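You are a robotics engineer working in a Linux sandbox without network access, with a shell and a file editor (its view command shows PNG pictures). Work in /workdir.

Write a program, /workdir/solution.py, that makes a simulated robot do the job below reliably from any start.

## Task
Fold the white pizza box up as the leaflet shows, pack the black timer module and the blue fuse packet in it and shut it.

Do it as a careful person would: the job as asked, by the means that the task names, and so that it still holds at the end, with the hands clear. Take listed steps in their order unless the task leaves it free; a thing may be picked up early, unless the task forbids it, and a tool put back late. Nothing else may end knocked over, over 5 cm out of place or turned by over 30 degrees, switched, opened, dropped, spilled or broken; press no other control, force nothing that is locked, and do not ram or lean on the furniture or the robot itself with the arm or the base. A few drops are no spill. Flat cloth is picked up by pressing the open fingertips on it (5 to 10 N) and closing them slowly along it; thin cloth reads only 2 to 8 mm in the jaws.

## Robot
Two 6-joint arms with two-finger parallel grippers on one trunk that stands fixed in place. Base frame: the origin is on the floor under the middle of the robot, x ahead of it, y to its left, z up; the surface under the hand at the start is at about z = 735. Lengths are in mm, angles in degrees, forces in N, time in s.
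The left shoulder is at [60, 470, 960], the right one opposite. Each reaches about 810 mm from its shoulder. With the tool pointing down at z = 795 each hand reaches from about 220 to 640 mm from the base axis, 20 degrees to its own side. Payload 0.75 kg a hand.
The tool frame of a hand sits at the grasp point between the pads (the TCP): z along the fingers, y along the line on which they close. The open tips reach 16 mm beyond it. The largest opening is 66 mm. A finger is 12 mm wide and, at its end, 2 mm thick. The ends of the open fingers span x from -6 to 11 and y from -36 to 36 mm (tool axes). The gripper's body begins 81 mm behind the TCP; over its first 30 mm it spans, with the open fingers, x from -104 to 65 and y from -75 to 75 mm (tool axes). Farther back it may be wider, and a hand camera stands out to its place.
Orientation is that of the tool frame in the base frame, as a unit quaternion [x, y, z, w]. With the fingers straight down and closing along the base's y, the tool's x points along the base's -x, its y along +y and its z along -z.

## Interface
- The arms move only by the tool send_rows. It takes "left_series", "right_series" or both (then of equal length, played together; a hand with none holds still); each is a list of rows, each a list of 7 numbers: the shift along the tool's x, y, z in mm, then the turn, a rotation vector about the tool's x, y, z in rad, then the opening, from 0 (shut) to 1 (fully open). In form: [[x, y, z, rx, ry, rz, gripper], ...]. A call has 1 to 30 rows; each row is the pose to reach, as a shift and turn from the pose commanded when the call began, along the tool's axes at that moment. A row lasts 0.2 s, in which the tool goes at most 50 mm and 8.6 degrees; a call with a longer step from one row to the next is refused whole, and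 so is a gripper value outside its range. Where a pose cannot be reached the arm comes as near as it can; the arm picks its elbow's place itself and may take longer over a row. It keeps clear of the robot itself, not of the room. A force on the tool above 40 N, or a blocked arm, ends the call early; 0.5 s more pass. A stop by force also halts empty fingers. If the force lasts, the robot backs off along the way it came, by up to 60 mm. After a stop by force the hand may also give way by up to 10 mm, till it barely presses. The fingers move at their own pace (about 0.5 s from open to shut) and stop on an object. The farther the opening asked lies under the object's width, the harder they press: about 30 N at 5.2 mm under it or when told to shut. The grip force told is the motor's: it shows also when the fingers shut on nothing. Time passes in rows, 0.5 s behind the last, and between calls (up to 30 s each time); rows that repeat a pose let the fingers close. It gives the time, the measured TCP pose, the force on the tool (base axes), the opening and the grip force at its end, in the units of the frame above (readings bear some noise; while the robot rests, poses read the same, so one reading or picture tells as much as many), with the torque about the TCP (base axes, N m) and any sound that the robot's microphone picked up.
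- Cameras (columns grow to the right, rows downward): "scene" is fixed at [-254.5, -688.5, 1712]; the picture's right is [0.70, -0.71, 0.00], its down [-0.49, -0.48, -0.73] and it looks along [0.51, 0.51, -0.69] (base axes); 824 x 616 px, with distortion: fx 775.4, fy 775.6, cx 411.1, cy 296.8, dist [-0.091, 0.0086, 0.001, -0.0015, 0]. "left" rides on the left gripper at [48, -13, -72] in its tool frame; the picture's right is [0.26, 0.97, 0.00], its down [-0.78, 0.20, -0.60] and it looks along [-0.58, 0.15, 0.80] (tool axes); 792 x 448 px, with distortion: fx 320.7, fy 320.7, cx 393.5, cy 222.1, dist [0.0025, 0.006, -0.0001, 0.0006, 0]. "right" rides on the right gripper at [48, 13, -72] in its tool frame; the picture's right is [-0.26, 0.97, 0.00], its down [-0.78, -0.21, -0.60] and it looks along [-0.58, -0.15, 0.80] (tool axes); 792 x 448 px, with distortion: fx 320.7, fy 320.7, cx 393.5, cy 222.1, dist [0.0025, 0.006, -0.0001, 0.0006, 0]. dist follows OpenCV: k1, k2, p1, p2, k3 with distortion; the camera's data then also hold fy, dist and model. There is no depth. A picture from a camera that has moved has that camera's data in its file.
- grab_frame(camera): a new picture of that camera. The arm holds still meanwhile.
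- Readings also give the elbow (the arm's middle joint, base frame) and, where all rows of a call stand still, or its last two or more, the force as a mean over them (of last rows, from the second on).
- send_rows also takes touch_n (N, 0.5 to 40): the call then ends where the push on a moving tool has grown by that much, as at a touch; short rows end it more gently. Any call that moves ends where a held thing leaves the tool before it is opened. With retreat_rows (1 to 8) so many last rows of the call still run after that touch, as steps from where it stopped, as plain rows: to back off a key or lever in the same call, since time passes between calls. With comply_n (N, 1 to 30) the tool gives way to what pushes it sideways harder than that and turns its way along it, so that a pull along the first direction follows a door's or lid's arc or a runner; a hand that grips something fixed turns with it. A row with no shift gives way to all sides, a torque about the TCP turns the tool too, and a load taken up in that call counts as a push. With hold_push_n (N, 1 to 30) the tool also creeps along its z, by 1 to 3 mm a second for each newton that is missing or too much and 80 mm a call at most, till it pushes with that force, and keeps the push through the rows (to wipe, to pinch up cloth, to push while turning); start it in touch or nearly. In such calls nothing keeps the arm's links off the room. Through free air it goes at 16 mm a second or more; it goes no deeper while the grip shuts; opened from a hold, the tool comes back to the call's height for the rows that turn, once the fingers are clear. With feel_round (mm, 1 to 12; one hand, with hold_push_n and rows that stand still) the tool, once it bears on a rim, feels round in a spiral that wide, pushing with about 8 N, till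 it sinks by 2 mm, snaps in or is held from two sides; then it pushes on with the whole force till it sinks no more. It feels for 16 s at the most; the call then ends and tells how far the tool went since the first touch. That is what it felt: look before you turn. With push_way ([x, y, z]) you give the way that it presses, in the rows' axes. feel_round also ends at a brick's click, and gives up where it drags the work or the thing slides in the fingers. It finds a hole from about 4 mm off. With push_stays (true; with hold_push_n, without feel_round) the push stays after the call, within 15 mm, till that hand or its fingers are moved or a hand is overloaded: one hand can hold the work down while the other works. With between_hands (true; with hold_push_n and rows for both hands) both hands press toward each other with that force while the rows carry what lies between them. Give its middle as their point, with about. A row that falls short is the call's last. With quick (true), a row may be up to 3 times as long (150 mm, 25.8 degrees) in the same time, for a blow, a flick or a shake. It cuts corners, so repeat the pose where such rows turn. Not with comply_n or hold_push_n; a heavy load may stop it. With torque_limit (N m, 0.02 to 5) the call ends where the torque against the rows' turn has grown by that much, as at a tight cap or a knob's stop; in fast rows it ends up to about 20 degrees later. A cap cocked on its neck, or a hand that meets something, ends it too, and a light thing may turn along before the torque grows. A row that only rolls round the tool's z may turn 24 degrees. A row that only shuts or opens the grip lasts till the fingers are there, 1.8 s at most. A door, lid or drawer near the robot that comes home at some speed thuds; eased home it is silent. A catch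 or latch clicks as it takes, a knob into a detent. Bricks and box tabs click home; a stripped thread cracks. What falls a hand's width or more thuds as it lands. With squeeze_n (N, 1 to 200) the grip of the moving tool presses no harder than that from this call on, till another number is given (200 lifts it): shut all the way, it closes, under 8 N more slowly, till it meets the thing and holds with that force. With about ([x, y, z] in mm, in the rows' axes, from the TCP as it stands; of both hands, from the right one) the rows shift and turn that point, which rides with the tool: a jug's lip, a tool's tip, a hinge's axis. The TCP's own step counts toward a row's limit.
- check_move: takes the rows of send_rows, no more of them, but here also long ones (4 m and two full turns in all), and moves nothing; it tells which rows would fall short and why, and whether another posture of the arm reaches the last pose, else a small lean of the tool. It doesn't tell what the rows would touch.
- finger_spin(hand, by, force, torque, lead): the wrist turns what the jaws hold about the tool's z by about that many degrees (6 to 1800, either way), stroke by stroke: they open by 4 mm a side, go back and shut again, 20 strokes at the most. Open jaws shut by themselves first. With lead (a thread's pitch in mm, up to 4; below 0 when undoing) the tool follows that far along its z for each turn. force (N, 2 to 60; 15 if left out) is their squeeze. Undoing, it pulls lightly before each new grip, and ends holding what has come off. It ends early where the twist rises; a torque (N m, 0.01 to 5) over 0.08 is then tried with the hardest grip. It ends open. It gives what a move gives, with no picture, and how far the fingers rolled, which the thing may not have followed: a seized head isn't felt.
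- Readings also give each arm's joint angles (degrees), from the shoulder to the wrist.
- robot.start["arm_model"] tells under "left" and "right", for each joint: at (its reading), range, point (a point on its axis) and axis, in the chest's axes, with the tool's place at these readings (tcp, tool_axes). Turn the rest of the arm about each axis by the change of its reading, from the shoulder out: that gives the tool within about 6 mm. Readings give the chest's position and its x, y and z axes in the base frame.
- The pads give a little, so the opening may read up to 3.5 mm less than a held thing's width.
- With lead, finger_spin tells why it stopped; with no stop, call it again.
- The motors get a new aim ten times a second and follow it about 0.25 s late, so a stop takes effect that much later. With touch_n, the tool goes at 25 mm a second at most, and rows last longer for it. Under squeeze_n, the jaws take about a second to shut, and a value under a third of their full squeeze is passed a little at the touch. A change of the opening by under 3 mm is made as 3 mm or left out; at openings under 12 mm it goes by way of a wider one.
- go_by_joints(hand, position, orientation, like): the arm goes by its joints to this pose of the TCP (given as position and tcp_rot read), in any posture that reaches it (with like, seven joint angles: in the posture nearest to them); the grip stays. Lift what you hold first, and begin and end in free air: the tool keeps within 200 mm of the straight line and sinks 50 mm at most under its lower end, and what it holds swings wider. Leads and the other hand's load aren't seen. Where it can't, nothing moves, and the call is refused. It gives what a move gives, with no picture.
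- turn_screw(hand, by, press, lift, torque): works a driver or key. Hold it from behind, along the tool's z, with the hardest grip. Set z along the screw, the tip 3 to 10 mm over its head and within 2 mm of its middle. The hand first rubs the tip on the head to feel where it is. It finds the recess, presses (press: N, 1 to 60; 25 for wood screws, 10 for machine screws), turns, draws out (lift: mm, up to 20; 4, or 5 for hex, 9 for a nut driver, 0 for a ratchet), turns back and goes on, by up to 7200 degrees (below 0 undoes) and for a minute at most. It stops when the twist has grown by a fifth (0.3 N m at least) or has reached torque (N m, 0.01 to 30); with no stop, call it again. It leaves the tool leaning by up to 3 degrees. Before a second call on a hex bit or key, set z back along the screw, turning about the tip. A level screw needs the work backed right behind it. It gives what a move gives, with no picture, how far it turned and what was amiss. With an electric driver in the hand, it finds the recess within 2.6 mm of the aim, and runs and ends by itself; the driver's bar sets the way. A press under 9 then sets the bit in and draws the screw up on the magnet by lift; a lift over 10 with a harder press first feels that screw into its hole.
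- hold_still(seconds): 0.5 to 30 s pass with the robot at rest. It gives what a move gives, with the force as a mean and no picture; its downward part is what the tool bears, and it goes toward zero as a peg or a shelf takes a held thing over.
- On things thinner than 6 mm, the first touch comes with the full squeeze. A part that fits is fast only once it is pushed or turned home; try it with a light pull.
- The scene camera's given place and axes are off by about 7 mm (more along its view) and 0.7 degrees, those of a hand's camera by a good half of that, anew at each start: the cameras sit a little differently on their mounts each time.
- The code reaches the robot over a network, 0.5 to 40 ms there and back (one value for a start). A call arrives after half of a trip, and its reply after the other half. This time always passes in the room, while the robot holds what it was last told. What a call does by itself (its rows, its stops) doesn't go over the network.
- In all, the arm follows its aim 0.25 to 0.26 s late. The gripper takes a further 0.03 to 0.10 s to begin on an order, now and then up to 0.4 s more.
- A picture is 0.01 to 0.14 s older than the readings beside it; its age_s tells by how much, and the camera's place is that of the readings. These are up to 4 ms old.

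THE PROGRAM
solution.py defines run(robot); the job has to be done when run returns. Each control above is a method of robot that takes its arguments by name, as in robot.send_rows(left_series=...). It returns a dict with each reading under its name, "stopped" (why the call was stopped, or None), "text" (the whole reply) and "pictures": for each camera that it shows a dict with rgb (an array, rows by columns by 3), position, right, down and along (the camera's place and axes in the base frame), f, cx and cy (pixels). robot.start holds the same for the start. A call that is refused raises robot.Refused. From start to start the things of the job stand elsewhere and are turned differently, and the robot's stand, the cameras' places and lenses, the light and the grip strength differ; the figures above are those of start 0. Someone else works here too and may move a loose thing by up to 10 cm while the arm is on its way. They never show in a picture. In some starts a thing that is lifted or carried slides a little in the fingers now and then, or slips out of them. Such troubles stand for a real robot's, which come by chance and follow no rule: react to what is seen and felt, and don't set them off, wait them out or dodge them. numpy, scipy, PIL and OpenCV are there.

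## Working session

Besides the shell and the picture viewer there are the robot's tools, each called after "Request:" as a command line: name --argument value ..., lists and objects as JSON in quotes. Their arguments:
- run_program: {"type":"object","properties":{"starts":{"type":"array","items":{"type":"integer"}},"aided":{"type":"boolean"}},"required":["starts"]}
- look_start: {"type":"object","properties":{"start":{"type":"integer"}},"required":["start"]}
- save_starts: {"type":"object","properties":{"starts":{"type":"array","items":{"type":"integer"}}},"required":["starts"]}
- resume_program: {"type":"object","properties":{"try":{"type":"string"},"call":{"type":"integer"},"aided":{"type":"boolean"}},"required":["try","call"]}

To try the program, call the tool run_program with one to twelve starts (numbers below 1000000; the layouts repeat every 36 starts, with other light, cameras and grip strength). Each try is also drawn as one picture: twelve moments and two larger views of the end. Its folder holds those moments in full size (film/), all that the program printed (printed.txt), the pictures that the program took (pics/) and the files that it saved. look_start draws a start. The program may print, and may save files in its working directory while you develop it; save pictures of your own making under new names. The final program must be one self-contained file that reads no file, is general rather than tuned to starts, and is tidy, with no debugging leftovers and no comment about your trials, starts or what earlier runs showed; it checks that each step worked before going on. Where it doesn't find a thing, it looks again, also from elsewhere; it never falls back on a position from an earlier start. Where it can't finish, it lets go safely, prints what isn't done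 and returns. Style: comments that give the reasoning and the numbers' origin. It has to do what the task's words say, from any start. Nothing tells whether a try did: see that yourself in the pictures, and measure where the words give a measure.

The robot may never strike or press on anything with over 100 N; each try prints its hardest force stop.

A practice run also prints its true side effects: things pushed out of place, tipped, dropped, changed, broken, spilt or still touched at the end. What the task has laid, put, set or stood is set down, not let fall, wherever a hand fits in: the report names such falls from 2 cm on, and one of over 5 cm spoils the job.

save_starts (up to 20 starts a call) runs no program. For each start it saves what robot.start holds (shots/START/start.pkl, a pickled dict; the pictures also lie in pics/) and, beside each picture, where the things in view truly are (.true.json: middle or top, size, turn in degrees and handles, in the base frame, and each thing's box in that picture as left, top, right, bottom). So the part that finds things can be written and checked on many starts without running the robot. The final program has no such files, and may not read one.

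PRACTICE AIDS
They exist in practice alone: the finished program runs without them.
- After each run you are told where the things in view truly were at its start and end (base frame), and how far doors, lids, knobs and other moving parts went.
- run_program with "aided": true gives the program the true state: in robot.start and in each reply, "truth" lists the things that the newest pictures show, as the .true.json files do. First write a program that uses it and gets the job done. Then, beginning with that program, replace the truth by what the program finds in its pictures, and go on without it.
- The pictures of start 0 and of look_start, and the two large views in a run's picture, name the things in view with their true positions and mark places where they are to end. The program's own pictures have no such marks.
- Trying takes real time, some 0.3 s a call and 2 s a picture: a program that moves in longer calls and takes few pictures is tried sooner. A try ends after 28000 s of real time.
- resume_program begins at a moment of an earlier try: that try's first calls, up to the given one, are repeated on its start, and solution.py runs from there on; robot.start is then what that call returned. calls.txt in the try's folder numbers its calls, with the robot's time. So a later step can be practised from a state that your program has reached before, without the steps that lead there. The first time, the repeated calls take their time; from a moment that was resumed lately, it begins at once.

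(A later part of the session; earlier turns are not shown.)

```bash
cd /workdir && cat src/e_room.py src/f_plan.py
```

```text
# ---------------------------------------------------------------- the table and what is on it
CELL = 4.
MAP_X, MAP_Y = np.arange(100, 900, CELL), np.arange(-560, 560, CELL)
MAP = np.stack(np.meshgrid(MAP_X, MAP_Y, indexing='ij'), -1)
TRUNK_X, TRUNK_Z = 180., 838.    # front and top of the robot's own trunk


def from_above(view, height, cells=MAP):
    """The colours that a view shows on a level plane, and where it shows that plane steeply enough."""
    points = np.insert(cells, 2, TABLE + height, axis=-1)
    pixels = view.project(points)
    colour = cv2.remap(cv2.GaussianBlur(view.rgb, (0, 0), 1), np.float32(pixels), None, cv2.INTER_LINEAR)
    inside = ((pixels > 0) & (pixels < view.rgb.shape[1::-1])).all(-1) & (unit(view.p - points)[..., 2] > .4)
    return colour, inside & ((points - view.p) @ view.R[:, 2] > 0), view.sees(pixels)


def footprint(box, shape=MAP.shape[:2], corner=MAP[0, 0]):
    """Map of the cells under a box."""
    cells = np.zeros(shape, np.uint8)
    for name, R, t in zip(NAMES, *box.frames()):
        outline = ((t + np.array(PANELS[name][3]) @ R[:, :2].T)[:, :2] - corner) / CELL
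        cv2.fillPoly(cells, [np.int32(outline[:, ::-1] * 16)], 1, shift=4)
    return cells


def grown(cells, by):
    return distance_transform_edt(cells == 0) * CELL <= by


def outline_matches(view, box):
    """Likely places of a box anywhere on the table, best first: white inside its outline, not around it."""
    colour, inside, clear = from_above(view, CARD)
    least = colour.min(2)
    white = np.float32(np.clip((least / np.percentile(least[inside], 97) - .76) * 8, -1, 1) * inside * clear)
    found = []
    for yaw in range(-180, 180, 4):
        shape = footprint(box.but(place=(0, 0, yaw)), (151, 151), -75 * CELL)
        ring = grown(shape, 28) & (shape == 0)
        score = cv2.filter2D(white, -1, np.float32(shape / shape.sum() - ring / ring.sum()), borderType=cv2.BORDER_CONSTANT)
        found.append((score.max(), *MAP.reshape(-1, 2)[score.argmax()], yaw))
    best = []
    for _, *place in sorted(found, reverse=True):
        if all(abs(wrap(place[2] - other.place[2])) > 40 for other in best):
            best.append(box.but(place=place))
    return best[:3]


class Room:
    """Where the table begins and what stands on it, from calibrated views of the flat blank."""

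    def __init__(self, views, box):
        blank = grown(footprint(box), 8)
        ring = grown(blank, 24) & ~blank
        seen, mat, wood, green = np.zeros((4, *blank.shape))
        for view in views:
            colour, inside, clear = from_above(view, 0)
            colour, clear = np.log(colour + 8), inside & clear
            if (ring & clear).sum() > 100:
                # Tints are taken against the mat beside the blank, which cancels the camera's colour cast.
                r, g, b = np.moveaxis(colour - np.median(colour[ring & clear], 0), -1, 0)
                seen += clear
                mat += clear & (np.abs(r - b) < .11) & (np.abs(2 * g - r - b) < .11) & (g < .3)
                wood += clear & (r - b > .35) & (r > g) & (r - b < .9)
                green += clear & (2 * g - r - b > .2) & (g > r)
        mat, wood, green = (votes > seen * .5 for votes in (mat, wood, green))
        mat = cv2.morphologyEx(np.uint8(mat), cv2.MORPH_OPEN, np.ones((3, 3), np.uint8)) > 0
        labels = cv2.connectedComponents(np.uint8(mat | blank))[1]
        mat &= labels == labels[blank][0]
        # The mat begins a centimetre behind the table's edge; the blank hides some of that line.
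        first = mat.argmax(0)
        usable = mat.any(0) & ~blank[first - 2, np.arange(len(first))] & (seen[first - 2, np.arange(len(first))] > 0)
        if usable.sum() < 20:
            raise Trouble('the edge of the table was not seen')
        self.line = least_squares(lambda c: np.polyval(c, MAP_Y[usable]) - MAP_X[first[usable]],
                                  [0, np.percentile(MAP_X[first[usable]], 30)], loss='cauchy', f_scale=3).x
        taken = ~(mat | wood | blank) & (seen > 0) & (self.on_table(MAP) > 20)
        taken = cv2.morphologyEx(np.uint8(taken), cv2.MORPH_OPEN, np.ones((5, 5), np.uint8)) > 0
        self.board = np.median(MAP[green & taken], 0) if (green & taken).sum() > 50 else None
        low = np.zeros_like(taken) if self.board is None else norm(MAP - self.board, axis=-1) < 190
        self.to_any, self.to_tall = (distance_transform_edt(~cells) * CELL for cells in (taken, taken & ~low))

    def on_table(self, points):
        """How far points lie behind the table's front edge."""
        return points[..., 0] - np.polyval(self.line, points[..., 1])

    def look_up(self, distances, points):
        cell = np.clip((points[..., :2] - MAP[0, 0]) / CELL + .5, 0, np.array(distances.shape) - 1).astype(int)
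        return distances[cell[..., 0], cell[..., 1]]

    def card_room(self, points):
        """How far points of the card keep from other things and from the robot."""
        return np.minimum(self.look_up(self.to_any, points), points[..., 0] - TRUNK_X).min(-1)

    def hand_room(self, centres, radii):
        """The same for the balls of a hand, which may pass over the board and its goods (26 mm high)."""
        low = np.maximum(self.look_up(self.to_any, centres), centres[..., 2] - TABLE - 26)
        return (np.minimum(np.minimum(low, self.look_up(self.to_tall, centres) + 15), trunk_room(centres)) - radii).min(-1)


def trunk_room(points):
    """Distance from the trunk, less the 14 mm that the robot's own check keeps from it."""
    return np.hypot(np.maximum(points[..., 0] - TRUNK_X, 0), np.maximum(points[..., 2] - TRUNK_Z, 0)) - 14


class Good:
    """A block to be packed. `stands_out` takes the logarithms of red, green and blue and is high on it."""
    NEARBY = np.stack(np.meshgrid(*[np.arange(-180., 181)] * 2, indexing='ij'), -1)

    def __init__(self, name, size, squeeze, stands_out):
        self.name, self.size, self.squeeze, self.stands_out = name, np.array(size, float), squeeze, stands_out
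        self.foot = self.yaw = None

    def corners(self):
        return self.foot + np.array(list(product((-.5, .5), (-.5, .5), (0,)))) * self.size @ Rz(self.yaw).T

    def find(self, view, near, box):
        """Seen from above at half its height, the block is its rectangle drawn out along the line of sight.
        Whichever threshold gives a patch of just that size has found it."""
        middle, found = np.append(near[:2], TABLE + 14), []
        colour, inside, _ = from_above(view, 14, near[:2] + self.NEARBY)
        colour = np.moveaxis(np.log(colour + 8), -1, 0)
        measure = np.where(inside, self.stands_out(*colour), -6)
        for level in np.arange(np.median(measure), measure.max(), .06):
            for ring in cv2.findContours(np.uint8(measure > level), cv2.RETR_EXTERNAL, cv2.CHAIN_APPROX_NONE)[0]:
                if .4 < cv2.contourArea(ring) / self.size[:2].prod() < 2:
                    centre, sides, yaw = cv2.minAreaRect(ring[..., ::-1].copy())
                    centre, yaw = middle + [*np.subtract(centre, 180), 0], yaw + 90 * (sides[1] > sides[0])
                    sight = (centre - view.p) @ Rz(yaw)
                    slant = np.abs(sight[:2] / sight[2]) * self.size[2]
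                    solid = cv2.contourArea(cv2.convexHull(ring)) / (np.prod(sides) - slant.prod())
                    found.append((norm(sorted(sides)[::-1] - self.size[:2] - slant) + 40 * abs(1 - solid), centre, yaw))
        misfit, centre, yaw = min(found, key=lambda patch: patch[0], default=(99, 0, 0))
        print('    find', self.name, round(misfit, 1), centre, round(yaw))
        if misfit > 10:
            return False
        # It stands on the board if there is green around it, else on the box's floor or on the table.
        red, green, blue = colour[:, inside & (np.abs(norm(near[:2] + self.NEARBY - centre[:2], axis=-1) - 42) < 4)]
        in_box = (np.abs(box.local(centre)[:2]) < [90, 60]).all()
        floor = TABLE + (CARD if in_box else 9. * (np.mean(2 * green - red - blue > .14) > .3))
        centre = view.p + (centre - view.p) * (floor + self.size[2] / 2 - view.p[2]) / (centre - view.p)[2]
        self.foot, self.yaw = np.append(centre[:2], floor), yaw
        return True


def goods():
    """The timer's dark rim runs all round its label. The fuse packet is a light carton, to be held softly."""
    return [Good('timer module', (66, 40, 17), 10, lambda r, g, b: -np.maximum(g, b)),
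            Good('fuse packet', (50, 34, 16), 6, lambda r, g, b: b - (r + g) / 2)]


# ---------------------------------------------------------------- looking
def outward(arm, point):
    return unit((point - SHOULDER[arm.hand]) * [1, 1, 0])


def parked(arm):
    return Pose(np.array([300, -370 * SIGN[arm.hand], TABLE + 250]), frame(-Z, Y), TIP, OPEN)


def viewing(arm, target, R, distance):
    """The pose that shows a target in the strip of the picture that the fingers leave free."""
    place, axes = MOUNT[arm.hand]
    return Pose(target - distance * R @ axes @ unit(np.array([0, -.4, 1])), R, place, OPEN)


def reachable(arm, pose, margin=5):
    balls = pose.balls()
    return (joint_room(arm.hand, pose.p[None], pose.R[None]) > margin
            and (np.minimum(trunk_room(balls) + 10, balls[:, 2] - TABLE - 50) - balls[:, 3]).min() > 30)


def posts(arm):
    """Poses high over the arm's own half of the table from which to look at the box."""
    s = -SIGN[arm.hand]
    for x, y, h, tilt, roll in product((240, 300, 360, 420), (130, 200, 280), (210, 270, 330), (0, 15, 30), range(-80, 81, 20)):
        point = np.array([x, s * y, TABLE + h])
        out = outward(arm, point)
        pose = Pose(point, leaning(out, tilt, np.cross(Z, out)) @ Rz(roll), TIP, OPEN)
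        if reachable(arm, pose) and (pose.balls() @ [0, s, 0, -1]).min() > 35:
            yield pose


class Eyes:
    """Keeps track of the box."""
    # Errors to expect in Arm.cal, from the robot's description.
    CAL_SPREAD = np.repeat([2.5, 4, .4, 5, .6], [6, 3, 3, 3, 2])

    def __init__(self, bot):
        self.bot, self.box, self.room, self.alarmed = bot, Box(), None, False
        self.posts = {arm: list(posts(arm)) for arm in bot.arms}

    def view(self, camera):
        picture = self.bot.call('grab_frame', camera=camera)['pictures'][camera]
        return View(picture) if camera == 'scene' else View(picture, *getattr(self.bot, camera).camera())

    def aside(self, *arms):
        self.bot.travel({arm: parked(arm) for arm in arms}, 200)

    def lookouts(self, box, changed=(), rank=0):
        """The two lookouts, one for each hand, that show a box best, above all the creases that have changed."""
        points, weight = box.points()[::3], 1 + 3 * CARRIES[[NAMES.index(name) for name in changed]].any(0)[POINT_PANEL[::3]]
        shown = []
        for arm in self.bot.arms:
            place, axes = MOUNT[arm.hand]
            rays = points - np.array([pose.p + pose.R @ place for pose in self.posts[arm]])[:, None]
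            x, y, depth = np.moveaxis(rays @ np.array([pose.R @ axes for pose in self.posts[arm]]), -1, 0)
            # The open fingers leave a strip along the top of the picture and a band down its middle.
            free = (np.abs(x) < 1.1 * depth) & (np.abs(y) < .64 * depth) & ((y < -.27 * depth) | (np.abs(x) < .28 * depth))
            shown.append(free * np.minimum(-unit(rays)[..., 2], .85) ** 2 / np.maximum(depth, 300))
        firsts = np.argsort(-shown[0] @ weight)[rank * 25:][:25]
        worth = np.array([np.sqrt(shown[0][i] + shown[1]) @ weight for i in firsts])
        i, j = np.unravel_index(np.argsort(-worth, axis=None)[rank * 200], worth.shape)
        return {arm: self.posts[arm][k] for arm, k in zip(self.bot.arms, (firsts[i], j))}

    def calibration_poses(self, arm, count):
        """Views of the blank that differ from each other as much as the joints allow."""
        poses = []
        for v, tilt, side, roll, distance in product((-20, 110), (0, 20, 42), (-60, 0, 60), range(-150, 151, 30), (220, 330)):
            target = self.box.at(0, v)
            out = outward(arm, target)
            pose = viewing(arm, target, leaning(Rz(side) @ out, tilt, np.cross(Z, out)) @ Rz(roll), distance)
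            # The hand stays on the robot's side of the blank's far edge, where nothing can stand.
            if reachable(arm, pose, 10) and pose.balls()[:, 0].max() < self.box.at(0, 50)[0] + 90 and pose.point[2] > target[2] + distance * .7:
                poses.append(pose)
        q = np.array([arm.joints_for(pose) for pose in poses]) * [3, 2, 2, 1, 1.5, .6]
        chosen = [int(norm(q - q.mean(0), axis=1).argmin())]
        while len(chosen) < count:
            chosen.append(int(cdist(q, q[chosen]).min(1).argmax()))
        return [poses[i] for i in sorted(chosen, key=lambda i: q[i, 5])]

    def shot(self, arm, doubt, boxes):
        """Take a picture and measure where its camera is, relative to the blank. None if nothing fits."""
        view = self.view(arm.hand)
        p, R = view.p, view.R
        for box in boxes(view):
            for tip in (0 * X, 4 * X, -4 * X, 4 * Y, -4 * Y):
                view.p, view.R = box.at(0, 50) + rmat(tip) @ (p - box.at(0, 50)), rmat(tip) @ R
                information = locate_camera(view, box, doubt)
                confirmed, expected = (n.sum() for n in agreement([view], box))
                if confirmed > max(50, .85 * expected):
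                    # The arm itself repeats to about 0.3 mm and 0.1 degrees, however sharp the picture is.
                    doubts = np.linalg.inv(information) * .25 + np.diag(np.repeat([.3, .1], 3) ** 2)
                    self.box = box
                    return dict(arm=arm, q=arm.q, view=view, p=box.local(view.p), R=box.R.T @ view.R,
                                weight=np.linalg.cholesky(np.linalg.inv(doubts)).T)

    def fit_arms(self, shots):
        """Find the arms' errors and the blank's place that explain the shots. Returns each shot's misfit."""
        arms = [arm for arm in self.bot.arms if any(shot['arm'] is arm for shot in shots)]

        def misfits(x):
            box, cals, out = Box(x[:3]), dict(zip(arms, x[3:].reshape(-1, 17))), []
            for shot in shots:
                p, R = shot['arm'].camera(shot['q'], cals[shot['arm']])
                out += [*shot['weight'] @ [*(p - box.at(*shot['p'])), *rvec(R @ shot['R'].T @ box.R.T)]]
            return np.concatenate([out, (x[:3] - self.box.place) / [25, 25, 3], *(c / self.CAL_SPREAD for c in cals.values())])
        fit = least_squares(misfits, np.concatenate([self.box.place, *(arm.cal for arm in arms)]), method='lm')
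        self.box = Box(fit.x[:3])
        for arm, cal in zip(arms, fit.x[3:].reshape(-1, 17)):
            arm.cal = cal
            arm.goal = Pose(arm.point(), arm.tool()[1], TIP, arm.goal.width)
        return norm(fit.fun[:6 * len(shots)].reshape(-1, 6), axis=1)

    def calibrate(self):
        """Find the flat blank, calibrate both arms on it and map the table."""
        left, right = self.bot.arms
        for attempt in range(3):
            self.aside(left, right)
            guesses, shots = outline_matches(self.view('scene'), Box()), []
            self.box = guesses[0] if attempt != 1 else Box((420, 40, 0))
            for arm in (left, right):
                own = []
                for pose in [self.lookouts(self.box)[arm], *self.calibration_poses(arm, 9)]:
                    self.bot.travel({arm: pose}, 90)
                    shot = self.shot(arm, 70 if len(own) < 2 else 30,
                                     lambda view: [self.box] + ([] if shots + own else guesses + outline_matches(view, Box())))
                    if shot:
                        own.append(shot)
                        self.fit_arms(own)
                self.aside(arm)
                shots += own
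            # Shots that disagree mean that the blank was moved meanwhile.
            misfit = self.fit_arms(shots) if shots else []
            print('misfit', np.round(misfit, 1), self.box.place)
            if all(sum(shot['arm'] is arm and m < 8 for shot, m in zip(shots, misfit)) >= 7 for arm in (left, right)):
                for shot in shots:
                    shot['view'].p, shot['view'].R = self.box.at(*shot['p']), self.box.R @ shot['R']
                self.room = Room([shot['view'] for shot in shots], self.box)
                return
        raise Trouble('the blank was not found')

    def lies_well(self):
        return lying_room(self.room, self.box, self.box.place[None])[0] > 4

    def headroom(self, result=()):
        """A height at which the fingertips pass over the box."""
        return max(*(box.points()[:, 2].max() - TABLE + 35 for box in (self.box, self.box.but(result))), 70)

    def glance(self, arm, loose=(), strict=False):
        """Check and sharpen the box's place with the camera of a hand that is already near it."""
        view = self.view(arm.hand)
        box = refine_close(view, self.box, loose, arm.point())
        confirmed, expected = (n.sum() for n in agreement([view], box))
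        if confirmed > .6 * expected:
            self.box = box
        if strict:
            # A second alarm in a row is ignored: the look from above has then found the box in place.
            self.alarmed = not self.alarmed and expected > 15 and confirmed < .45 * expected
            if self.alarmed:
                raise Trouble('the box is no longer where it was')

    def look(self, result, rank):
        """Find the box again from above, after a step that should have brought its creases to `result`."""
        self.bot.travel(self.lookouts(self.box.but(result), result, rank), self.headroom(result))
        box = track([self.view(arm.hand) for arm in self.bot.arms], self.box, result)
        if box is None:
            raise Trouble('the box was not seen')
        self.box = box

    def search(self, good, targets):
        """Look for one of the goods with the right hand's camera, from above each target in turn."""
        arm, card = self.bot.right, self.box.standing()[None]
        for target in (np.array([*xy[:2], TABLE]) for xy in targets):
            out = outward(arm, target)
            poses = (viewing(arm, target, leaning(out, tilt, np.cross(Z, out)) @ Rz(roll), distance)
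                     for tilt, distance, roll in product((10, 25, 40), (260, 330), (0, 45, -45, 90, -90)))
            pose = next((x for x in poses if reachable(arm, x) and gaps(x.balls()[None], card)[0, 0] > 15), None)
            if pose:
                self.bot.travel({arm: pose}, self.headroom())
                if good.find(self.view('right'), target, self.box):
                    return
        raise Trouble(f'the {good.name} was not found')


# ---------------------------------------------------------------- choosing a way and a place
class Strokes:
    """The ways in which one hand could do its part: for each a cost and a few poses of the stroke.

    `card` are balls that the hand has to keep clear of. A hand that `presses` needs the table under
    its tip and keeps its fingers clear too.
    """

    def __init__(self, costs, stroke, card, presses=False):
        self.ways, self.cost, self.presses = list(costs), np.array(list(costs.values()), float), presses
        self.poses = [stroke(*way) for way in self.ways]
        self.p, self.R, self.point, self.balls = (
            np.array([[part(pose) for pose in poses] for poses in self.poses])
            for part in (lambda x: x.p, lambda x: x.R, lambda x: x.point, Pose.balls))
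        body = self.balls[:, :, :len(BODY)]
        near = (self.balls if presses else body).reshape(len(self.ways), -1, 4)
        # The balls are about 5 mm fuller than the hand and the card together.
        self.clear = 5 + np.minimum((body[..., 2] - body[..., 3]).min((1, 2)) - TABLE + 5, gaps(near, card[None])[:, 0])

    def gaps_to(self, other, stages=slice(None)):
        """Room between the two hands for each pair of ways. A hand with one pose stands still.
        Less than 8 mm is heavily marked down."""
        mine, last = self.balls.shape[1], other.balls.shape[1] - 1
        least = np.min([gaps(self.balls[:, k], other.balls[:, min(k, last)]) for k in range(mine)[stages]], 0)
        return np.minimum(least + 2, 5 * (least - 8))

    def rate(self, room, hand, places):
        """For each place of the box and each way: the room that it has, and how far its wrist keeps to its side."""
        turn, origin = Rz(places[:, 2]), places * [1, 1, 0]
        p, point = (origin[:, None, None] + np.einsum('nij,wkj->nwki', turn, x) for x in (self.p, self.point))
        R = turn[:, None, None] @ self.R
        score = np.minimum(joint_room(hand, p, R), self.clear)
        if self.presses:
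            score = np.minimum(score, room.on_table(point).min(-1) + 15)
        n, w = np.nonzero(score > -30)
        balls = self.balls.reshape(len(self.ways), -1, 4)[w]
        centres = origin[n, None] + balls[..., :3] @ turn[n].transpose(0, 2, 1)
        score[n, w] = np.minimum(score[n, w], room.hand_room(centres, balls[..., 3]) + 8)
        return score, ((p - HAND * R[..., 2])[..., 1] * -SIGN[hand]).min(-1)


class Team:
    """The strokes of the working hand, and those of the other hand for each thing that it has to do."""

    def __init__(self, work, *helps, hands=('left', 'right')):
        self.work, self.helps, self.hands = work, helps, hands
        self.gaps = [work.gaps_to(strokes) for strokes in helps]

    def rate(self, room, places):
        """For each place: the best score, and the hand, the way and the helping ways that give it."""
        rows, options = np.arange(len(places)), []
        for index, hand in enumerate(self.hands):
            (score, side), picks = self.work.rate(room, hand, places), []
            for strokes, gap in zip(self.helps, self.gaps):
                own, own_side = strokes.rate(room, 'left' if hand == 'right' else 'right', places)
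                # With the wrists 50 mm apart sideways the forearms cannot cross.
                pair = np.minimum(np.minimum(own[:, None], gap), side[..., None] + own_side[:, None] - 50) - strokes.cost
                picks.append(pair.argmax(2))
                score = np.minimum(score, pair.max(2))
            score = score - self.work.cost
            way = score.argmax(1)
            options.append(np.column_stack([score[rows, way], 0 * rows + index, way, *(pick[rows, way] for pick in picks)]))
        best = np.array(options)[np.array(options)[..., 0].argmax(0), rows]
        return best[:, 0], best[:, 1:].astype(int)

    def scores(self, room, places):
        return np.concatenate([self.rate(room, places[i:i + 30])[0] for i in range(0, len(places), 30)])

    def choose(self, room, place):
        """Score, working hand, its way and the helping ways at one place."""
        (score,), ((hand, way, *picks),) = self.rate(room, np.array([place], float))
        return score, self.hands[hand], self.work.ways[way], [s.ways[i] for s, i in zip(self.helps, picks)]


def fingertip(point, direction, tilt, roll):
    """The shut fingers on a point, leaning toward a compass direction."""
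    way = Rz(direction) @ X
    R = leaning(way, tilt, np.cross(Z, way)) @ Rz(roll)
    return Pose(point, R, low_corner(R))


def fingertip_ways(spots, directions=range(0, 360, 30), tilts=(15, 27, 40), rolls=(0, 90, -90)):
    """A lean of 27 degrees presses best; the first spots are the better ones."""
    return {(spot, direction, tilt, roll): i / 2 + abs(tilt - 27) / 8 for i, spot in enumerate(spots)
            for direction, tilt, roll in product(directions, tilts, rolls)}


GRID = np.stack(np.meshgrid(np.arange(300, 581, 20.), np.arange(-160, 201, 20.), np.arange(-180, 180, 10.), indexing='ij'), -1)
PLACES = GRID.reshape(-1, 3)
SLIDE_MM = np.array([1, 1, 2.5])    # how far the ends of the box go per mm and per degree


def difference(a, b):
    return np.concatenate([(a - b)[..., :2], wrap(a - b)[..., 2:]], -1)


def lying_room(room, box, places):
    """How well the box would lie at these places: clear of other things and well on the table."""
    here = box.but(place=(0, 0, 0))
    points, scores = np.vstack([here.at(0, 0), here.at(0, 110), here.rim()]), []
    for some in np.array_split(places, len(places) // 500 + 1):
        placed = (some * [1, 1, 0])[:, None] + points @ Rz(some[:, 2]).transpose(0, 2, 1)
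        scores += [*np.minimum(room.card_room(placed), (room.on_table(placed[:, :2]) - [45, 0]).min(-1))]
    return np.array(scores)


def routes(room, box):
    """Length of the shortest slide from where the box lies to each place of the grid, and each one's forerunner."""
    tight = np.maximum(18 - lying_room(room, box, PLACES), 0)
    index, edges = np.arange(len(PLACES)).reshape(GRID.shape[:3]), []
    for step in product((-1, 0, 1), repeat=3):
        a, b = index.ravel(), np.roll(index, step, (0, 1, 2)).ravel()
        length = norm(difference(PLACES[a], PLACES[b]) * SLIDE_MM, axis=1)
        # Tight places are not ruled out but dear, since the box may start in one.
        edges.append(np.column_stack([a, b, length * (1 + (tight[a] + tight[b]) ** 2 / 100)])[(0 < length) & (length < 40)])
    a, b, cost = np.vstack(edges).T
    start = norm(difference(PLACES, box.place) * SLIDE_MM, axis=1).argmin()
    length, before = dijkstra(coo_matrix((cost, (a.astype(int), b.astype(int)))), indices=start, return_predecessors=True)
    return np.where(tight > 0, np.inf, length), before


def has_handle(box):
    return max(box.angle['side-'], box.angle['side+']) > 65


def best_place(room, box, coming):
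    """The place of the grid that serves the longest run of the coming steps and is not far to slide to,
    and its score for the first of them. A score of 0 will do; 8 allows for a slide that ends a little off.

    Without a wall to take it by the blank slips under the fingers, so then a slide costs three times as much.
    """
    length = routes(room, box)[0]
    alive = np.flatnonzero(length < max(600, length.min() + 300))
    first = np.full(len(PLACES), -np.inf)
    first[alive] = coming[0].team(box).scores(room, PLACES[alive])
    goals = alive = np.flatnonzero(first >= min(8 if has_handle(box) else 5, first.max() - 3))
    worth = 10 * first - length * (1 if has_handle(box) else 3)
    for done, step in zip(coming, coming[1:]):
        box = box.but(done.result)
        if len(alive) and not step.done(box):
            score = step.team(box).scores(room, PLACES[alive])
            alive, score = alive[score > 3], score[score > 3]
            worth[alive] += 4 * score + (70 if has_handle(box) else 200)    # for a slide saved
    goal = goals[worth[goals].argmax()]
    return goal, first[goal]
```

```bash
cd /workdir && cat src/z_debug.py; cat mk.sh sum.py sl.sh tmp/ed.py; ls runs | tail -15; df -h /workdir | tail -1
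```

```text
# ---------------- practice-only helpers
import builtins,traceback,pickle
np.set_printoptions(precision=1,suppress=True,linewidth=200)
_LOG=[];_REC=[];_N=[0];TRUTH={}
def print(*a): _LOG.append(' '.join(str(x) for x in a))
class _Spy:
    def __init__(s,r): s._r=r;s.start=r.start;s.Refused=r.Refused;_tr(r.start)
    def __getattr__(s,k):
        f=getattr(s._r,k)
        def g(**kw):
            _N[0]+=1
            r=f(**kw);_tr(r)
            if r.get('stopped'): print('  [stopped]',_N[0],r['stopped'][:140])
            for a,b in r.items():
                if 'reach' in a or 'sound' in a or not a.startswith(('left','right','time','chest','taken','stop','text','pictures','truth','hardest','the ')): print('  [key]',_N[0],a[:12],str(b)[:130])
            for l in r['text'].split('\n'):
                if not l.startswith(('left','right','time','chest','taken','stop','hardest','heard')): print('  [txt]',_N[0],l[:140])
            _REC.append((k,kw,{a:b for a,b in r.items() if a not in('pictures','text')}))
            return r
        return g
def _tr(r):
    for e in r.get('truth') or []: TRUTH[e['name'].replace('white pizza box ','')]=dict(e,n=_N[0])
TN={'white pizza box':('base',0,0),'front wall':('front',0,-83.2),'wall top':('top',0,-108.2),'inner wall':('inner',0,-132.5),'back wall':('back',0,83.3),'lid':('lid',0,161.3),'lid flap':('flap',0,234.9)}
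for w,s,t in(('left',-1,'-'),('right',1,'+')):
    TN.update({w+' side':('side'+t,s*113.2,0),w+' front ear':('front ear'+t,s*113,-85.3),w+' back ear':('back ear'+t,s*113,82.6),w+' lid wing':('wing'+t,s*102.7,164)})
def true_box():
    last=max(e['n'] for e in TRUTH.values());b=TRUTH['white pizza box']
    box=Box((*b['centre'][:2],b['yaw']),{TN[n][0]:e['now'] for n,e in TRUTH.items() if n in TN and 'now' in e})
    use=[n for n,e in TRUTH.items() if n in TN and e['n']>=last-1]
    def res(x):
        R,t=box.but(place=x).frames();return np.concatenate([(t[NAMES.index(TN[n][0])]+R[NAMES.index(TN[n][0])]@[*TN[n][1:],0]-TRUTH[n]['centre'])[:2] for n in use]+[(x-box.place)*.05])
    return box.but(place=least_squares(res,box.place,loss='soft_l1').x)
def short(n): return (''.join(w[0] for w in n.split()) if ' ' in n else n[:2])+(n[-1] if n[-1] in '+-' else '')
def angles(b=None):
    b=b or true_box();return f'#{_N[0]} '+' '.join(f"{short(n)}={a:.0f}" for n,a in b.angle.items() if abs(a)>=1.5)+f" |{b.place}"

import time,base64,zlib
STATE=dict(marks={},gauge=None);RESUME=None;OVERRIDE=False;_T0=time.time()
def mine():
    t=true_box();a,b=STATE['gauge'];return t.but(place=[*(b.origin+b.R@a.R.T@(t.origin-a.origin))[:2],wrap(t.place[2]+b.place[2]-a.place[2])])
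def off(box,t):
    last=max(e['n'] for e in TRUTH.values());fresh={TN[n][0] for n,e in TRUTH.items() if n in TN and e['n']>=last-1}
    d=difference(box.place,t.place);da={n:box.angle[n]-t.angle[n] for n in NAMES if n in fresh}
    return d,da,f'off {d} '+' '.join(f'{short(n)}{a:+.0f}' for n,a in da.items() if abs(a)>2.5)
_track=track
def track(views,box,result,*a):
    n=_N[0]-len(views);STATE['marks'][n]=(box.place,box.angle,dict(result),STATE.get('stage',0));t0=time.process_time()
    b=_track(views,box,result,*a)
    if not TRUTH: print('  look',n,angles(b) if b else None);return b
    t=mine();STATE.setdefault('truth',{})[n]=(t.place,t.angle)
    if b:
        d,da,text=off(b,t);c,e=agreement(views,b);bad=norm(d*SLIDE_MM)>6 or max(abs(a) for n,a in da.items() if n not in('top','inner'))>7
        print('  look',n,angles(t).split(' ',1)[1],text,f'{c.sum():.0f}/{e.sum()} {time.process_time()-t0:.1f}s','BAD'*int(bad))
    else: print('  look',n,angles(t),'LOST')
    return t if OVERRIDE and (not b or bad) else b
_glance=Eyes.glance
def glance(self,arm,*a,**k):
    before=self.box;view=self.view;vs=[]
    self.view=lambda c:(vs.append(view(c)),vs[0])[1]
    try: _glance(self,arm,*a,**k)
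    finally:
        del self.view;c,e=agreement(vs,self.box);STATE.setdefault('glances',{})[_N[0]]=(before.place,before.angle,a)
        print('    glance',_N[0],arm.hand,f'{c.sum():.0f}/{e.sum()}',difference(self.box.place,before.place),off(self.box,mine())[2] if TRUTH else '')
Eyes.glance=glance
def main(robot):
    if RESUME: _N[0]=RESUME[0]
    J=Job(robot);E=J.eyes;first=0
    if RESUME:
        STATE.update(pickle.loads(zlib.decompress(base64.b64decode(RESUME[1]))));E.room=Room.__new__(Room);E.room.__dict__.update(STATE['room'])
        if STATE.get('g'): STATE['gauge']=[Box(p) for p in STATE['g']]
        for a,c in zip(J.bot.arms,STATE['cal']): a.cal=c;a.forget()
        J.bot.restate();place,angle,result,first=STATE['marks'][RESUME[0]];E.box=Box(place,angle);STATE['stage']=first
    else:
        E.calibrate();STATE.update(cal=[a.cal for a in J.bot.arms],room=E.room.__dict__,place=E.box.place);result={}
        if TRUTH: STATE['gauge']=true_box(),E.box;STATE['g']=[b.place for b in STATE['gauge']]
    J.look(result);stages=leaflet(Box(STATE['place']))
    for i in range(first,min(len(stages),LAST+1)):
        STATE['stage']=i;J.finish(stages[i],sum(stages[i+1:],[]));print(f"-- stage {i} done, robot {J.bot.reply['time_s']:.0f} s, real {time.time()-_T0:.0f} s")
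    J.bot.hold(10);J.look()
    if LAST>8: J.finish(stages[-1],[]);print('-- all done')
LAST=99
class Enough(Exception): pass
def fine(cls,rows=3,stop=True):
    old=cls.run;eng=cls.engage
    def engage(self,*a): eng(self,*a);Bot.ROWS=rows
    def run(self):
        try: old(self)
        except Trouble as t:
            print('trouble',t)
            if not stop: raise
        finally: Bot.ROWS=30
        if stop: raise Enough
    cls.run=run;cls.engage=engage
def run(robot):
    try: main(_Spy(robot))
    except Exception: print(traceback.format_exc()[-900:]);builtins.print(traceback.format_exc()[-200:])
    open('log.txt','w').write('\n'.join(_LOG).replace('np.float64','')+'\n');pickle.dump(_REC,open('rec.pkl','wb'));STATE['gauge']=None;pickle.dump(STATE,open('state.pkl','wb'))
#!/bin/bash
cd /workdir; cat src/[a-y]_*.py src/z_debug.py ${1:-exp.py} > solution.py; python3 -m py_compile solution.py
#!/usr/bin/env python3
"""sum.py RUN [starts]: one paragraph per try."""
import sys,glob,re
SH={'side':'si','front ear':'fe','back ear':'be','wing':'wi','flap':'fl','front':'fr','back':'ba','lid':'li'}
for d in sorted(glob.glob(f'/workdir/runs/{sys.argv[1]}_*')):
    if sys.argv[2:] and d.split('start')[-1] not in sys.argv[2:]: continue
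    out=[];cur=None;last=None
    try: L=open(d+'/log.txt').read().split('\n')
    except OSError: print(d,'no log');continue
    for l in L:
        if m:=re.match(r"STEP (\w+) (.*?) (-?\d+) \['(.)",l): cur=('step',m[1],m[2],m[3],m[4])
        elif m:=re.match(r'slide \[(.*?)\] (-?\d+) (.*)',l): cur=('move',[float(x) for x in m[1].split()],m[2],'S' if m[3].count('(')>3 else 'D')
        elif l.startswith('Trying'): out.append('!!'+re.sub(r'\(the readings.*|stopped in |the force on the tool passed its limit at |; the commanded.*','',l[14:])[:75]+'!!')
        elif 'heard' in l: out.append('<'+l.split('heard')[1].strip()+'>')
        elif l.startswith('    packed'): out.append('packed')
        elif l.startswith('  look') and '|' in l:
            A=dict(re.findall(r'(\S+)=(-?\d+)',l));p=[float(x) for x in l.split('|[')[1].split(']')[0].split()];n=l.split()[1]
            d3=[p[0]-last[0],p[1]-last[1],(p[2]-last[2]+180)%360-180] if last else [0,0,0];P='%.0f,%.0f,%.0f'%tuple(p)
            if cur is None: out.append(f'@{P}')
            elif cur[0]=='move':
                e=[a-b for a,b in zip(d3,cur[1])];err=(e[0]**2+e[1]**2+(2.5*e[2])**2)**.5
                out.append(f'{cur[3]}>{P}'+(f'(miss {err:.0f}/{(cur[1][0]**2+cur[1][1]**2+(2.5*cur[1][2])**2)**.5:.0f})' if err>9 else ''))
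            else:
                k=SH.get(cur[2].rstrip('+-'),'')+(cur[2][-1] if cur[2][-1] in '+-' else '');v=A.get(k,'0') if k else ''
                if cur[1]=='roll': v='/'.join(A.get(x,'0') for x in('fr','to','in'))
                if cur[1] in('raise','shut'): v='/'.join(A.get(x,'0') for x in('ba','li','fl','wi-','wi+'))
                if cur[1]=='tip' and k=='fr' or cur[1]=='fold' and k=='si+': v+='(s%s,%s)'%(A.get('si-',0),A.get('si+',0))
                mv=(d3[0]**2+d3[1]**2+(2.5*d3[2])**2)**.5
                out.append(f"{cur[1][:4] if cur[1]!='ear' else ''}{k}[{cur[3]}{cur[4]}]={v}"+(f'(moved {mv:.0f})' if mv>12 else '')+(f'#{n}' if cur[1] in('roll','raise','pack','shut') else ''))
            if 'BAD' in l or 'LOST' in l: out.append(f'{{#{n} '+re.sub(r' +',' ',l.split(' off ')[-1] if ' off ' in l else 'LOST')+'}')
            cur=None;last=p
        elif re.match(r'\S*(Trouble|Error|Enough)',l): out.append('END '+l[:100])
        elif l.startswith('-- stage'): T=l[3:]
    print('==',d.split('_')[-1],' '.join(out),'|',locals().get('T',''))
#!/bin/bash
# sl.sh RUN START [sed range]: short log
grep -v "glance\|dragged\|^  File\|^    [~a-zA-Z]*[(~]\|^Traceback\|^misfit\|^ *~\|^    raise\|^    STATE\|^    try" /workdir/runs/$1_start$2/log.txt | sed -E 's/ off \[[^]]*\]//; s/ [0-9]+\/[0-9]+ [0-9.]+s//; s/\(the readings.*//; s/ +/ /g; s/, /,/g' | sed -n "${3:-1,\$}p" | cut -c1-150
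def sub(f,a,b):
    s=open('/workdir/src/'+f).read();assert s.count(a)==1,(f,s.count(a),a[:60]);open('/workdir/src/'+f,'w').write(s.replace(a,b))
def between(f,a,z,b):
    s=open('/workdir/src/'+f).read();assert s.count(a)==1,(f,s.count(a),a[:60]);i=s.index(a);j=s.index(z,i+len(a)) if z else len(s);open('/workdir/src/'+f,'w').write(s[:i]+b+s[j:])
048_start30
048_start33
048_start4
049_start23
050_start4
051_start1
051_start10
051_start2
051_start28
051_start3
051_start5
051_start6
051_start7
051_start8
051_start9
/dev/vda        252G  4.1G   78G   5% /
```

```bash
cd /workdir && cat exp.py; echo ---; : > exp.py; ./mk.sh && wc -l solution.py && free -m | head -2
```

```text
LAST=99
---
2226 solution.py
               total        used        free      shared  buff/cache   available
Mem:            3984         311        3741          13         113        3673
```

Request:
run_program --starts '[2,3,7,10,28,8,11,12,13,14]' --aided true

```text
start 2: the program ran to its end; ended at 1350 s after 609 calls; force stops 0; side effects: none; picture: runs/052_start2/film.png
truly, at the start (base frame, mm): white pizza box middle [464.0, 36.0, 736.0], turned 9.0 degrees; black timer module middle [484.0, -236.0, 752.0], turned -95.0 degrees; white pizza box inside top [464.0, 38.0, 738.0], turned 9.0 degrees; blue fuse packet middle [404.0, -229.0, 752.0], turned -95.0 degrees; white pizza box left back ear middle [340.0, 100.0, 736.0], turned to 0.0 degrees (shut 90.0, open 0.0); white pizza box left side middle [352.0, 19.0, 736.0], turned to 0.0 degrees (shut 90.0, open 0.0); white pizza box back wall middle [451.0, 119.0, 736.0], turned to -0.0 degrees (shut 90.0, open 0.0); white pizza box left lid wing middle [337.0, 182.0, 736.0], turned to 0.0 degrees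 (shut 90.0, open 0.0); white pizza box left front ear middle [366.0, -65.0, 736.0], turned to -0.0 degrees (shut 90.0, open 0.0); white pizza box lid middle [439.0, 196.0, 736.0], turned to -0.0 degrees (shut 90.0, open 0.0); small goods board middle [439.0, -232.0, 739.0], turned -95.0 degrees; white pizza box front wall middle [477.0, -46.0, 736.0], turned to -0.0 degrees (shut 90.0, open 0.0); white pizza box wall top middle [481.0, -70.0, 736.0], turned to -0.0 degrees (shut 90.0, open 0.0); white pizza box inner wall middle [485.0, -95.0, 736.0], turned to 0.0 degrees (shut 90.0, open 0.0); white pizza box lid flap middle [427.0, 268.0, 736.0], turned to 0.0 degrees (shut 90.0, open 0.0); white pizza box right back ear middle [563.0, 136.0, 736.0], turned to 0.0 degrees (shut 90.0, open 0.0)
truly, at the end (base frame, mm): white pizza box middle [405.0, -42.0, 736.0], turned 28.0 degrees; white pizza box inside top [404.0, -40.0, 738.0], turned 28.0 degrees; white pizza box wall top middle [433.0, -94.0, 780.0], turned to 85.5 degrees (shut 90.0, open 0.0); white pizza box left front ear middle [376.0, -124.0, 758.0], turned to 89.5 degrees (shut 90.0, open 0.0); white pizza box left lid wing middle [327.0, -78.0, 760.0], turned to 94.6 degrees (shut 90.0, open 0.0); white pizza box left side middle [324.0, -85.0, 758.0], turned to 89.8 degrees (shut 90.0, open 0.0); white pizza box lid middle [402.0, -36.0, 776.0], turned to 96.0 degrees (shut 90.0, open 0.0); white pizza box inner wall middle [431.0, -90.0, 759.0], turned to 93.5 degrees (shut 90.0, open 0.0); white pizza box front wall middle [434.0, -97.0, 758.0], turned to 89.3 degrees (shut 90.0, open 0.0); white pizza box lid flap middle [429.0, -86.0, 756.0], turned to 83.5 degrees (shut 90.0, open 0.0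); white pizza box left back ear middle [318.0, -22.0, 758.0], turned to 89.6 degrees (shut 90.0, open 0.0); white pizza box back wall middle [376.0, 13.0, 758.0], turned to 87.3 degrees (shut 90.0, open 0.0); white pizza box right front ear middle [489.0, -63.0, 758.0], turned to 89.5 degrees (shut 90.0, open 0.0); small goods board middle [439.0, -232.0, 739.0], turned -95.0 degrees; white pizza box right lid wing middle [479.0, 3.0, 760.0], turned to 92.7 degrees (shut 90.0, open 0.0); white pizza box right side middle [486.0, 1.0, 758.0], turned to 89.8 degrees (shut 90.0, open 0.0)
truly, parts that move: white pizza box left back ear turns from 90 (shut) to 0 (open) degrees: 0 at the start, -19.9 to 152.1 on the way, 89.6 at the end; white pizza box left side turns from 90 (shut) to 0 (open) degrees: 0 at the start, 0 to 143.1 on the way, 89.8 at the end; white pizza box back wall turns from 90 (shut) to 0 (open) degrees: -0 at the start, -2.1 to 90.6 on the way, 87.3 at the end; white pizza box left lid wing turns from 90 (shut) to 0 (open) degrees: 0 at the start, 0 to 160.9 on the way, 94.6 at the end; white pizza box left front ear turns from 90 (shut) to 0 (open) degrees: -0 at the start, -19.9 to 146.4 on the way, 89.5 at the end; white pizza box lid turns from 90 (shut) to 0 (open) degrees: -0 at the start, -0.7 to 96 on the way, 96 at the end; white pizza box front wall turns from 90 (shut) to 0 (open) degrees: -0 at the start, -0.1 to 91.4 on the way, 89.3 at the end; white pizza box wall top turns from 90 (shut) to 0 (open) degrees: -0 at the start, -0.1 to 88.2 on the way, 85.5 at the end

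start 3: the program ran to its end; ended at 1283 s after 538 calls; force stops 0; side effects: none; picture: runs/052_start3/film.png
truly, at the start (base frame, mm): white pizza box middle [380.0, 7.0, 736.0], turned -6.0 degrees; black timer module middle [451.0, -313.0, 752.0], turned -174.0 degrees; white pizza box inside top [380.0, 9.0, 738.0], turned -6.0 degrees; blue fuse packet middle [443.0, -233.0, 752.0], turned -174.0 degrees; small goods board middle [447.0, -268.0, 739.0], turned -174.0 degrees; white pizza box left side middle [267.0, 19.0, 736.0], turned to 0.0 degrees (shut 90.0, open 0.0); white pizza box left back ear middle [276.0, 101.0, 736.0], turned to 0.0 degrees (shut 90.0, open 0.0); white pizza box back wall middle [388.0, 90.0, 736.0], turned to -0.0 degrees (shut 90.0, open 0.0); white pizza box left front ear middle [259.0, -66.0, 736.0], turned to -0.0 degrees (shut 90.0, open 0.0); white pizza box left lid wing middle [294.0, 181.0, 736.0], turned to 0.0 degrees (shut 90.0, open 0.0); white pizza box front wall middle [371.0, -75.0, 736.0], turned to -0.0 degrees (shut 90.0, open 0.0); white pizza box inner wall middle [366.0, -124.0, 736.0], turned to 0.0 degrees (shut 90.0, open 0.0); yellow towel middle [609.0, -437.0, 759.0], its own corners [[627.0, -353.0, 738.0], [683.0, -443.0, 740.0], [641.0, -587.0, 748.0], [632.0, -372.0, 775.0]], 24% lying open; white pizza box lid middle [396.0, 168.0, 736.0], turned to -0.0 degrees (shut 90.0, open 0.0); white pizza box wall top middle [369.0, -100.0, 736.0], turned to -0.0 degrees (shut 90.0, open 0.0); white pizza box right front ear middle [483.0, -89.0, 736.0], turned to -0.0 degrees (shut 90.0, open 0.0)
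truly, at the end (base frame, mm): white pizza box inside top [365.0, -39.0, 738.0], turned -1.0 degrees; white pizza box wall top middle [364.0, -100.0, 780.0], turned to 82.5 degrees (shut 90.0, open 0.0); white pizza box front wall middle [364.0, -103.0, 758.0], turned to 89.4 degrees (shut 90.0, open 0.0); white pizza box inner wall middle [364.0, -96.0, 759.0], turned to 96.5 degrees (shut 90.0, open 0.0); white pizza box lid middle [365.0, -34.0, 776.0], turned to 96.0 degrees (shut 90.0, open 0.0); white pizza box lid flap middle [364.0, -91.0, 756.0], turned to 83.5 degrees (shut 90.0, open 0.0); white pizza box left lid wing middle [279.0, -35.0, 760.0], turned to 96.4 degrees (shut 90.0, open 0.0); white pizza box left side middle [273.0, -40.0, 758.0], turned to 90.5 degrees (shut 90.0, open 0.0); white pizza box right lid wing middle [450.0, -37.0, 760.0], turned to 95.7 degrees (shut 90.0, open 0.0); white pizza box right side middle [456.0, -42.0, 758.0], turned to 89.7 degrees (shut 90.0, open 0.0); white pizza box back wall middle [365.0, 21.0, 758.0], turned to 87.3 degrees (shut 90.0, open 0.0); small goods board middle [447.0, -268.0, 739.0], turned -174.0 degrees; yellow towel middle [609.0, -437.0, 759.0], its own corners [[627.0, -353.0, 738.0], [683.0, -443.0, 740.0], [641.0, -587.0, 748.0], [632.0, -372.0, 775.0]], 24% lying open
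truly, parts that move: white pizza box left side turns from 90 (shut) to 0 (open) degrees: 0 at the start, 0 to 139.2 on the way, 90.5 at the end; white pizza box left back ear turns from 90 (shut) to 0 (open) degrees: 0 at the start, -10.4 to 151.8 on the way, 89.4 at the end; white pizza box back wall turns from 90 (shut) to 0 (open) degrees: -0 at the start, -3.9 to 90.6 on the way, 87.3 at the end; white pizza box left front ear turns from 90 (shut) to 0 (open) degrees: -0 at the start, -10.4 to 146.6 on the way, 89.6 at the end; white pizza box left lid wing turns from 90 (shut) to 0 (open) degrees: 0 at the start, 0 to 163.6 on the way, 96.4 at the end; white pizza box front wall turns from 90 (shut) to 0 (open) degrees: -0 at the start, -0.1 to 91.4 on the way, 89.4 at the end; white pizza box inner wall turns from 90 (shut) to 0 (open) degrees: 0 at the start, 0 to 120.6 on the way, 96.5 at the end; white pizza box lid turns from 90 (shut) to 0 (open) degrees: -0 at the start, -2.1 to 96 on the way, 96 at the end

start 7: the program ran to its end; ended at 1245 s after 535 calls; force stops 0; side effects: none; picture: runs/052_start7/film.png
truly, at the start (base frame, mm): white pizza box middle [406.0, 50.0, 736.0], turned 15.0 degrees; black timer module middle [494.0, -220.0, 752.0], turned -84.0 degrees; white pizza box inside top [405.0, 52.0, 738.0], turned 15.0 degrees; blue fuse packet middle [414.0, -229.0, 752.0], turned -84.0 degrees; small goods board middle [449.0, -225.0, 739.0], turned -84.0 degrees; white pizza box back wall middle [384.0, 131.0, 736.0], turned to -0.0 degrees (shut 90.0, open 0.0); white pizza box left side middle [296.0, 21.0, 736.0], turned to 0.0 degrees (shut 90.0, open 0.0); white pizza box left back ear middle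 [275.0, 101.0, 736.0], turned to 0.0 degrees (shut 90.0, open 0.0); white pizza box front wall middle [427.0, -30.0, 736.0], turned to -0.0 degrees (shut 90.0, open 0.0); white pizza box lid middle [365.0, 206.0, 736.0], turned to -0.0 degrees (shut 90.0, open 0.0); white pizza box left lid wing middle [265.0, 182.0, 736.0], turned to 0.0 degrees (shut 90.0, open 0.0); white pizza box left front ear middle [318.0, -61.0, 736.0], turned to -0.0 degrees (shut 90.0, open 0.0); white pizza box wall top middle [433.0, -55.0, 736.0], turned to -0.0 degrees (shut 90.0, open 0.0); white pizza box right side middle [515.0, 79.0, 736.0], turned to 0.0 degrees (shut 90.0, open 0.0); white pizza box right back ear middle [494.0, 159.0, 736.0], turned to 0.0 degrees (shut 90.0, open 0.0); white pizza box inner wall middle [440.0, -78.0, 736.0], turned to 0.0 degrees (shut 90.0, open 0.0)
truly, at the end (base frame, mm): white pizza box inside top [367.0, -33.0, 738.0], turned 1.0 degrees; white pizza box wall top middle [368.0, -93.0, 780.0], turned to 87.2 degrees (shut 90.0, open 0.0); white pizza box lid middle [367.0, -28.0, 776.0], turned to 95.5 degrees (shut 90.0, open 0.0); white pizza box front wall middle [368.0, -97.0, 758.0], turned to 89.4 degrees (shut 90.0, open 0.0); white pizza box inner wall middle [368.0, -90.0, 759.0], turned to 93.0 degrees (shut 90.0, open 0.0); white pizza box lid flap middle [368.0, -86.0, 756.0], turned to 82.7 degrees (shut 90.0, open 0.0); white pizza box back wall middle [366.0, 28.0, 758.0], turned to 87.8 degrees (shut 90.0, open 0.0); white pizza box left lid wing middle [280.0, -31.0, 760.0], turned to 90.1 degrees (shut 90.0, open 0.0); white pizza box left side middle [276.0, -36.0, 758.0], turned to 90.9 degrees (shut 90.0, open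 0.0); white pizza box right lid wing middle [452.0, -29.0, 760.0], turned to 95.6 degrees (shut 90.0, open 0.0); white pizza box right side middle [459.0, -34.0, 758.0], turned to 89.6 degrees (shut 90.0, open 0.0); small goods board middle [449.0, -225.0, 739.0], turned -84.0 degrees; box leaflet middle [755.0, 100.0, 868.0], turned -97.0 degrees
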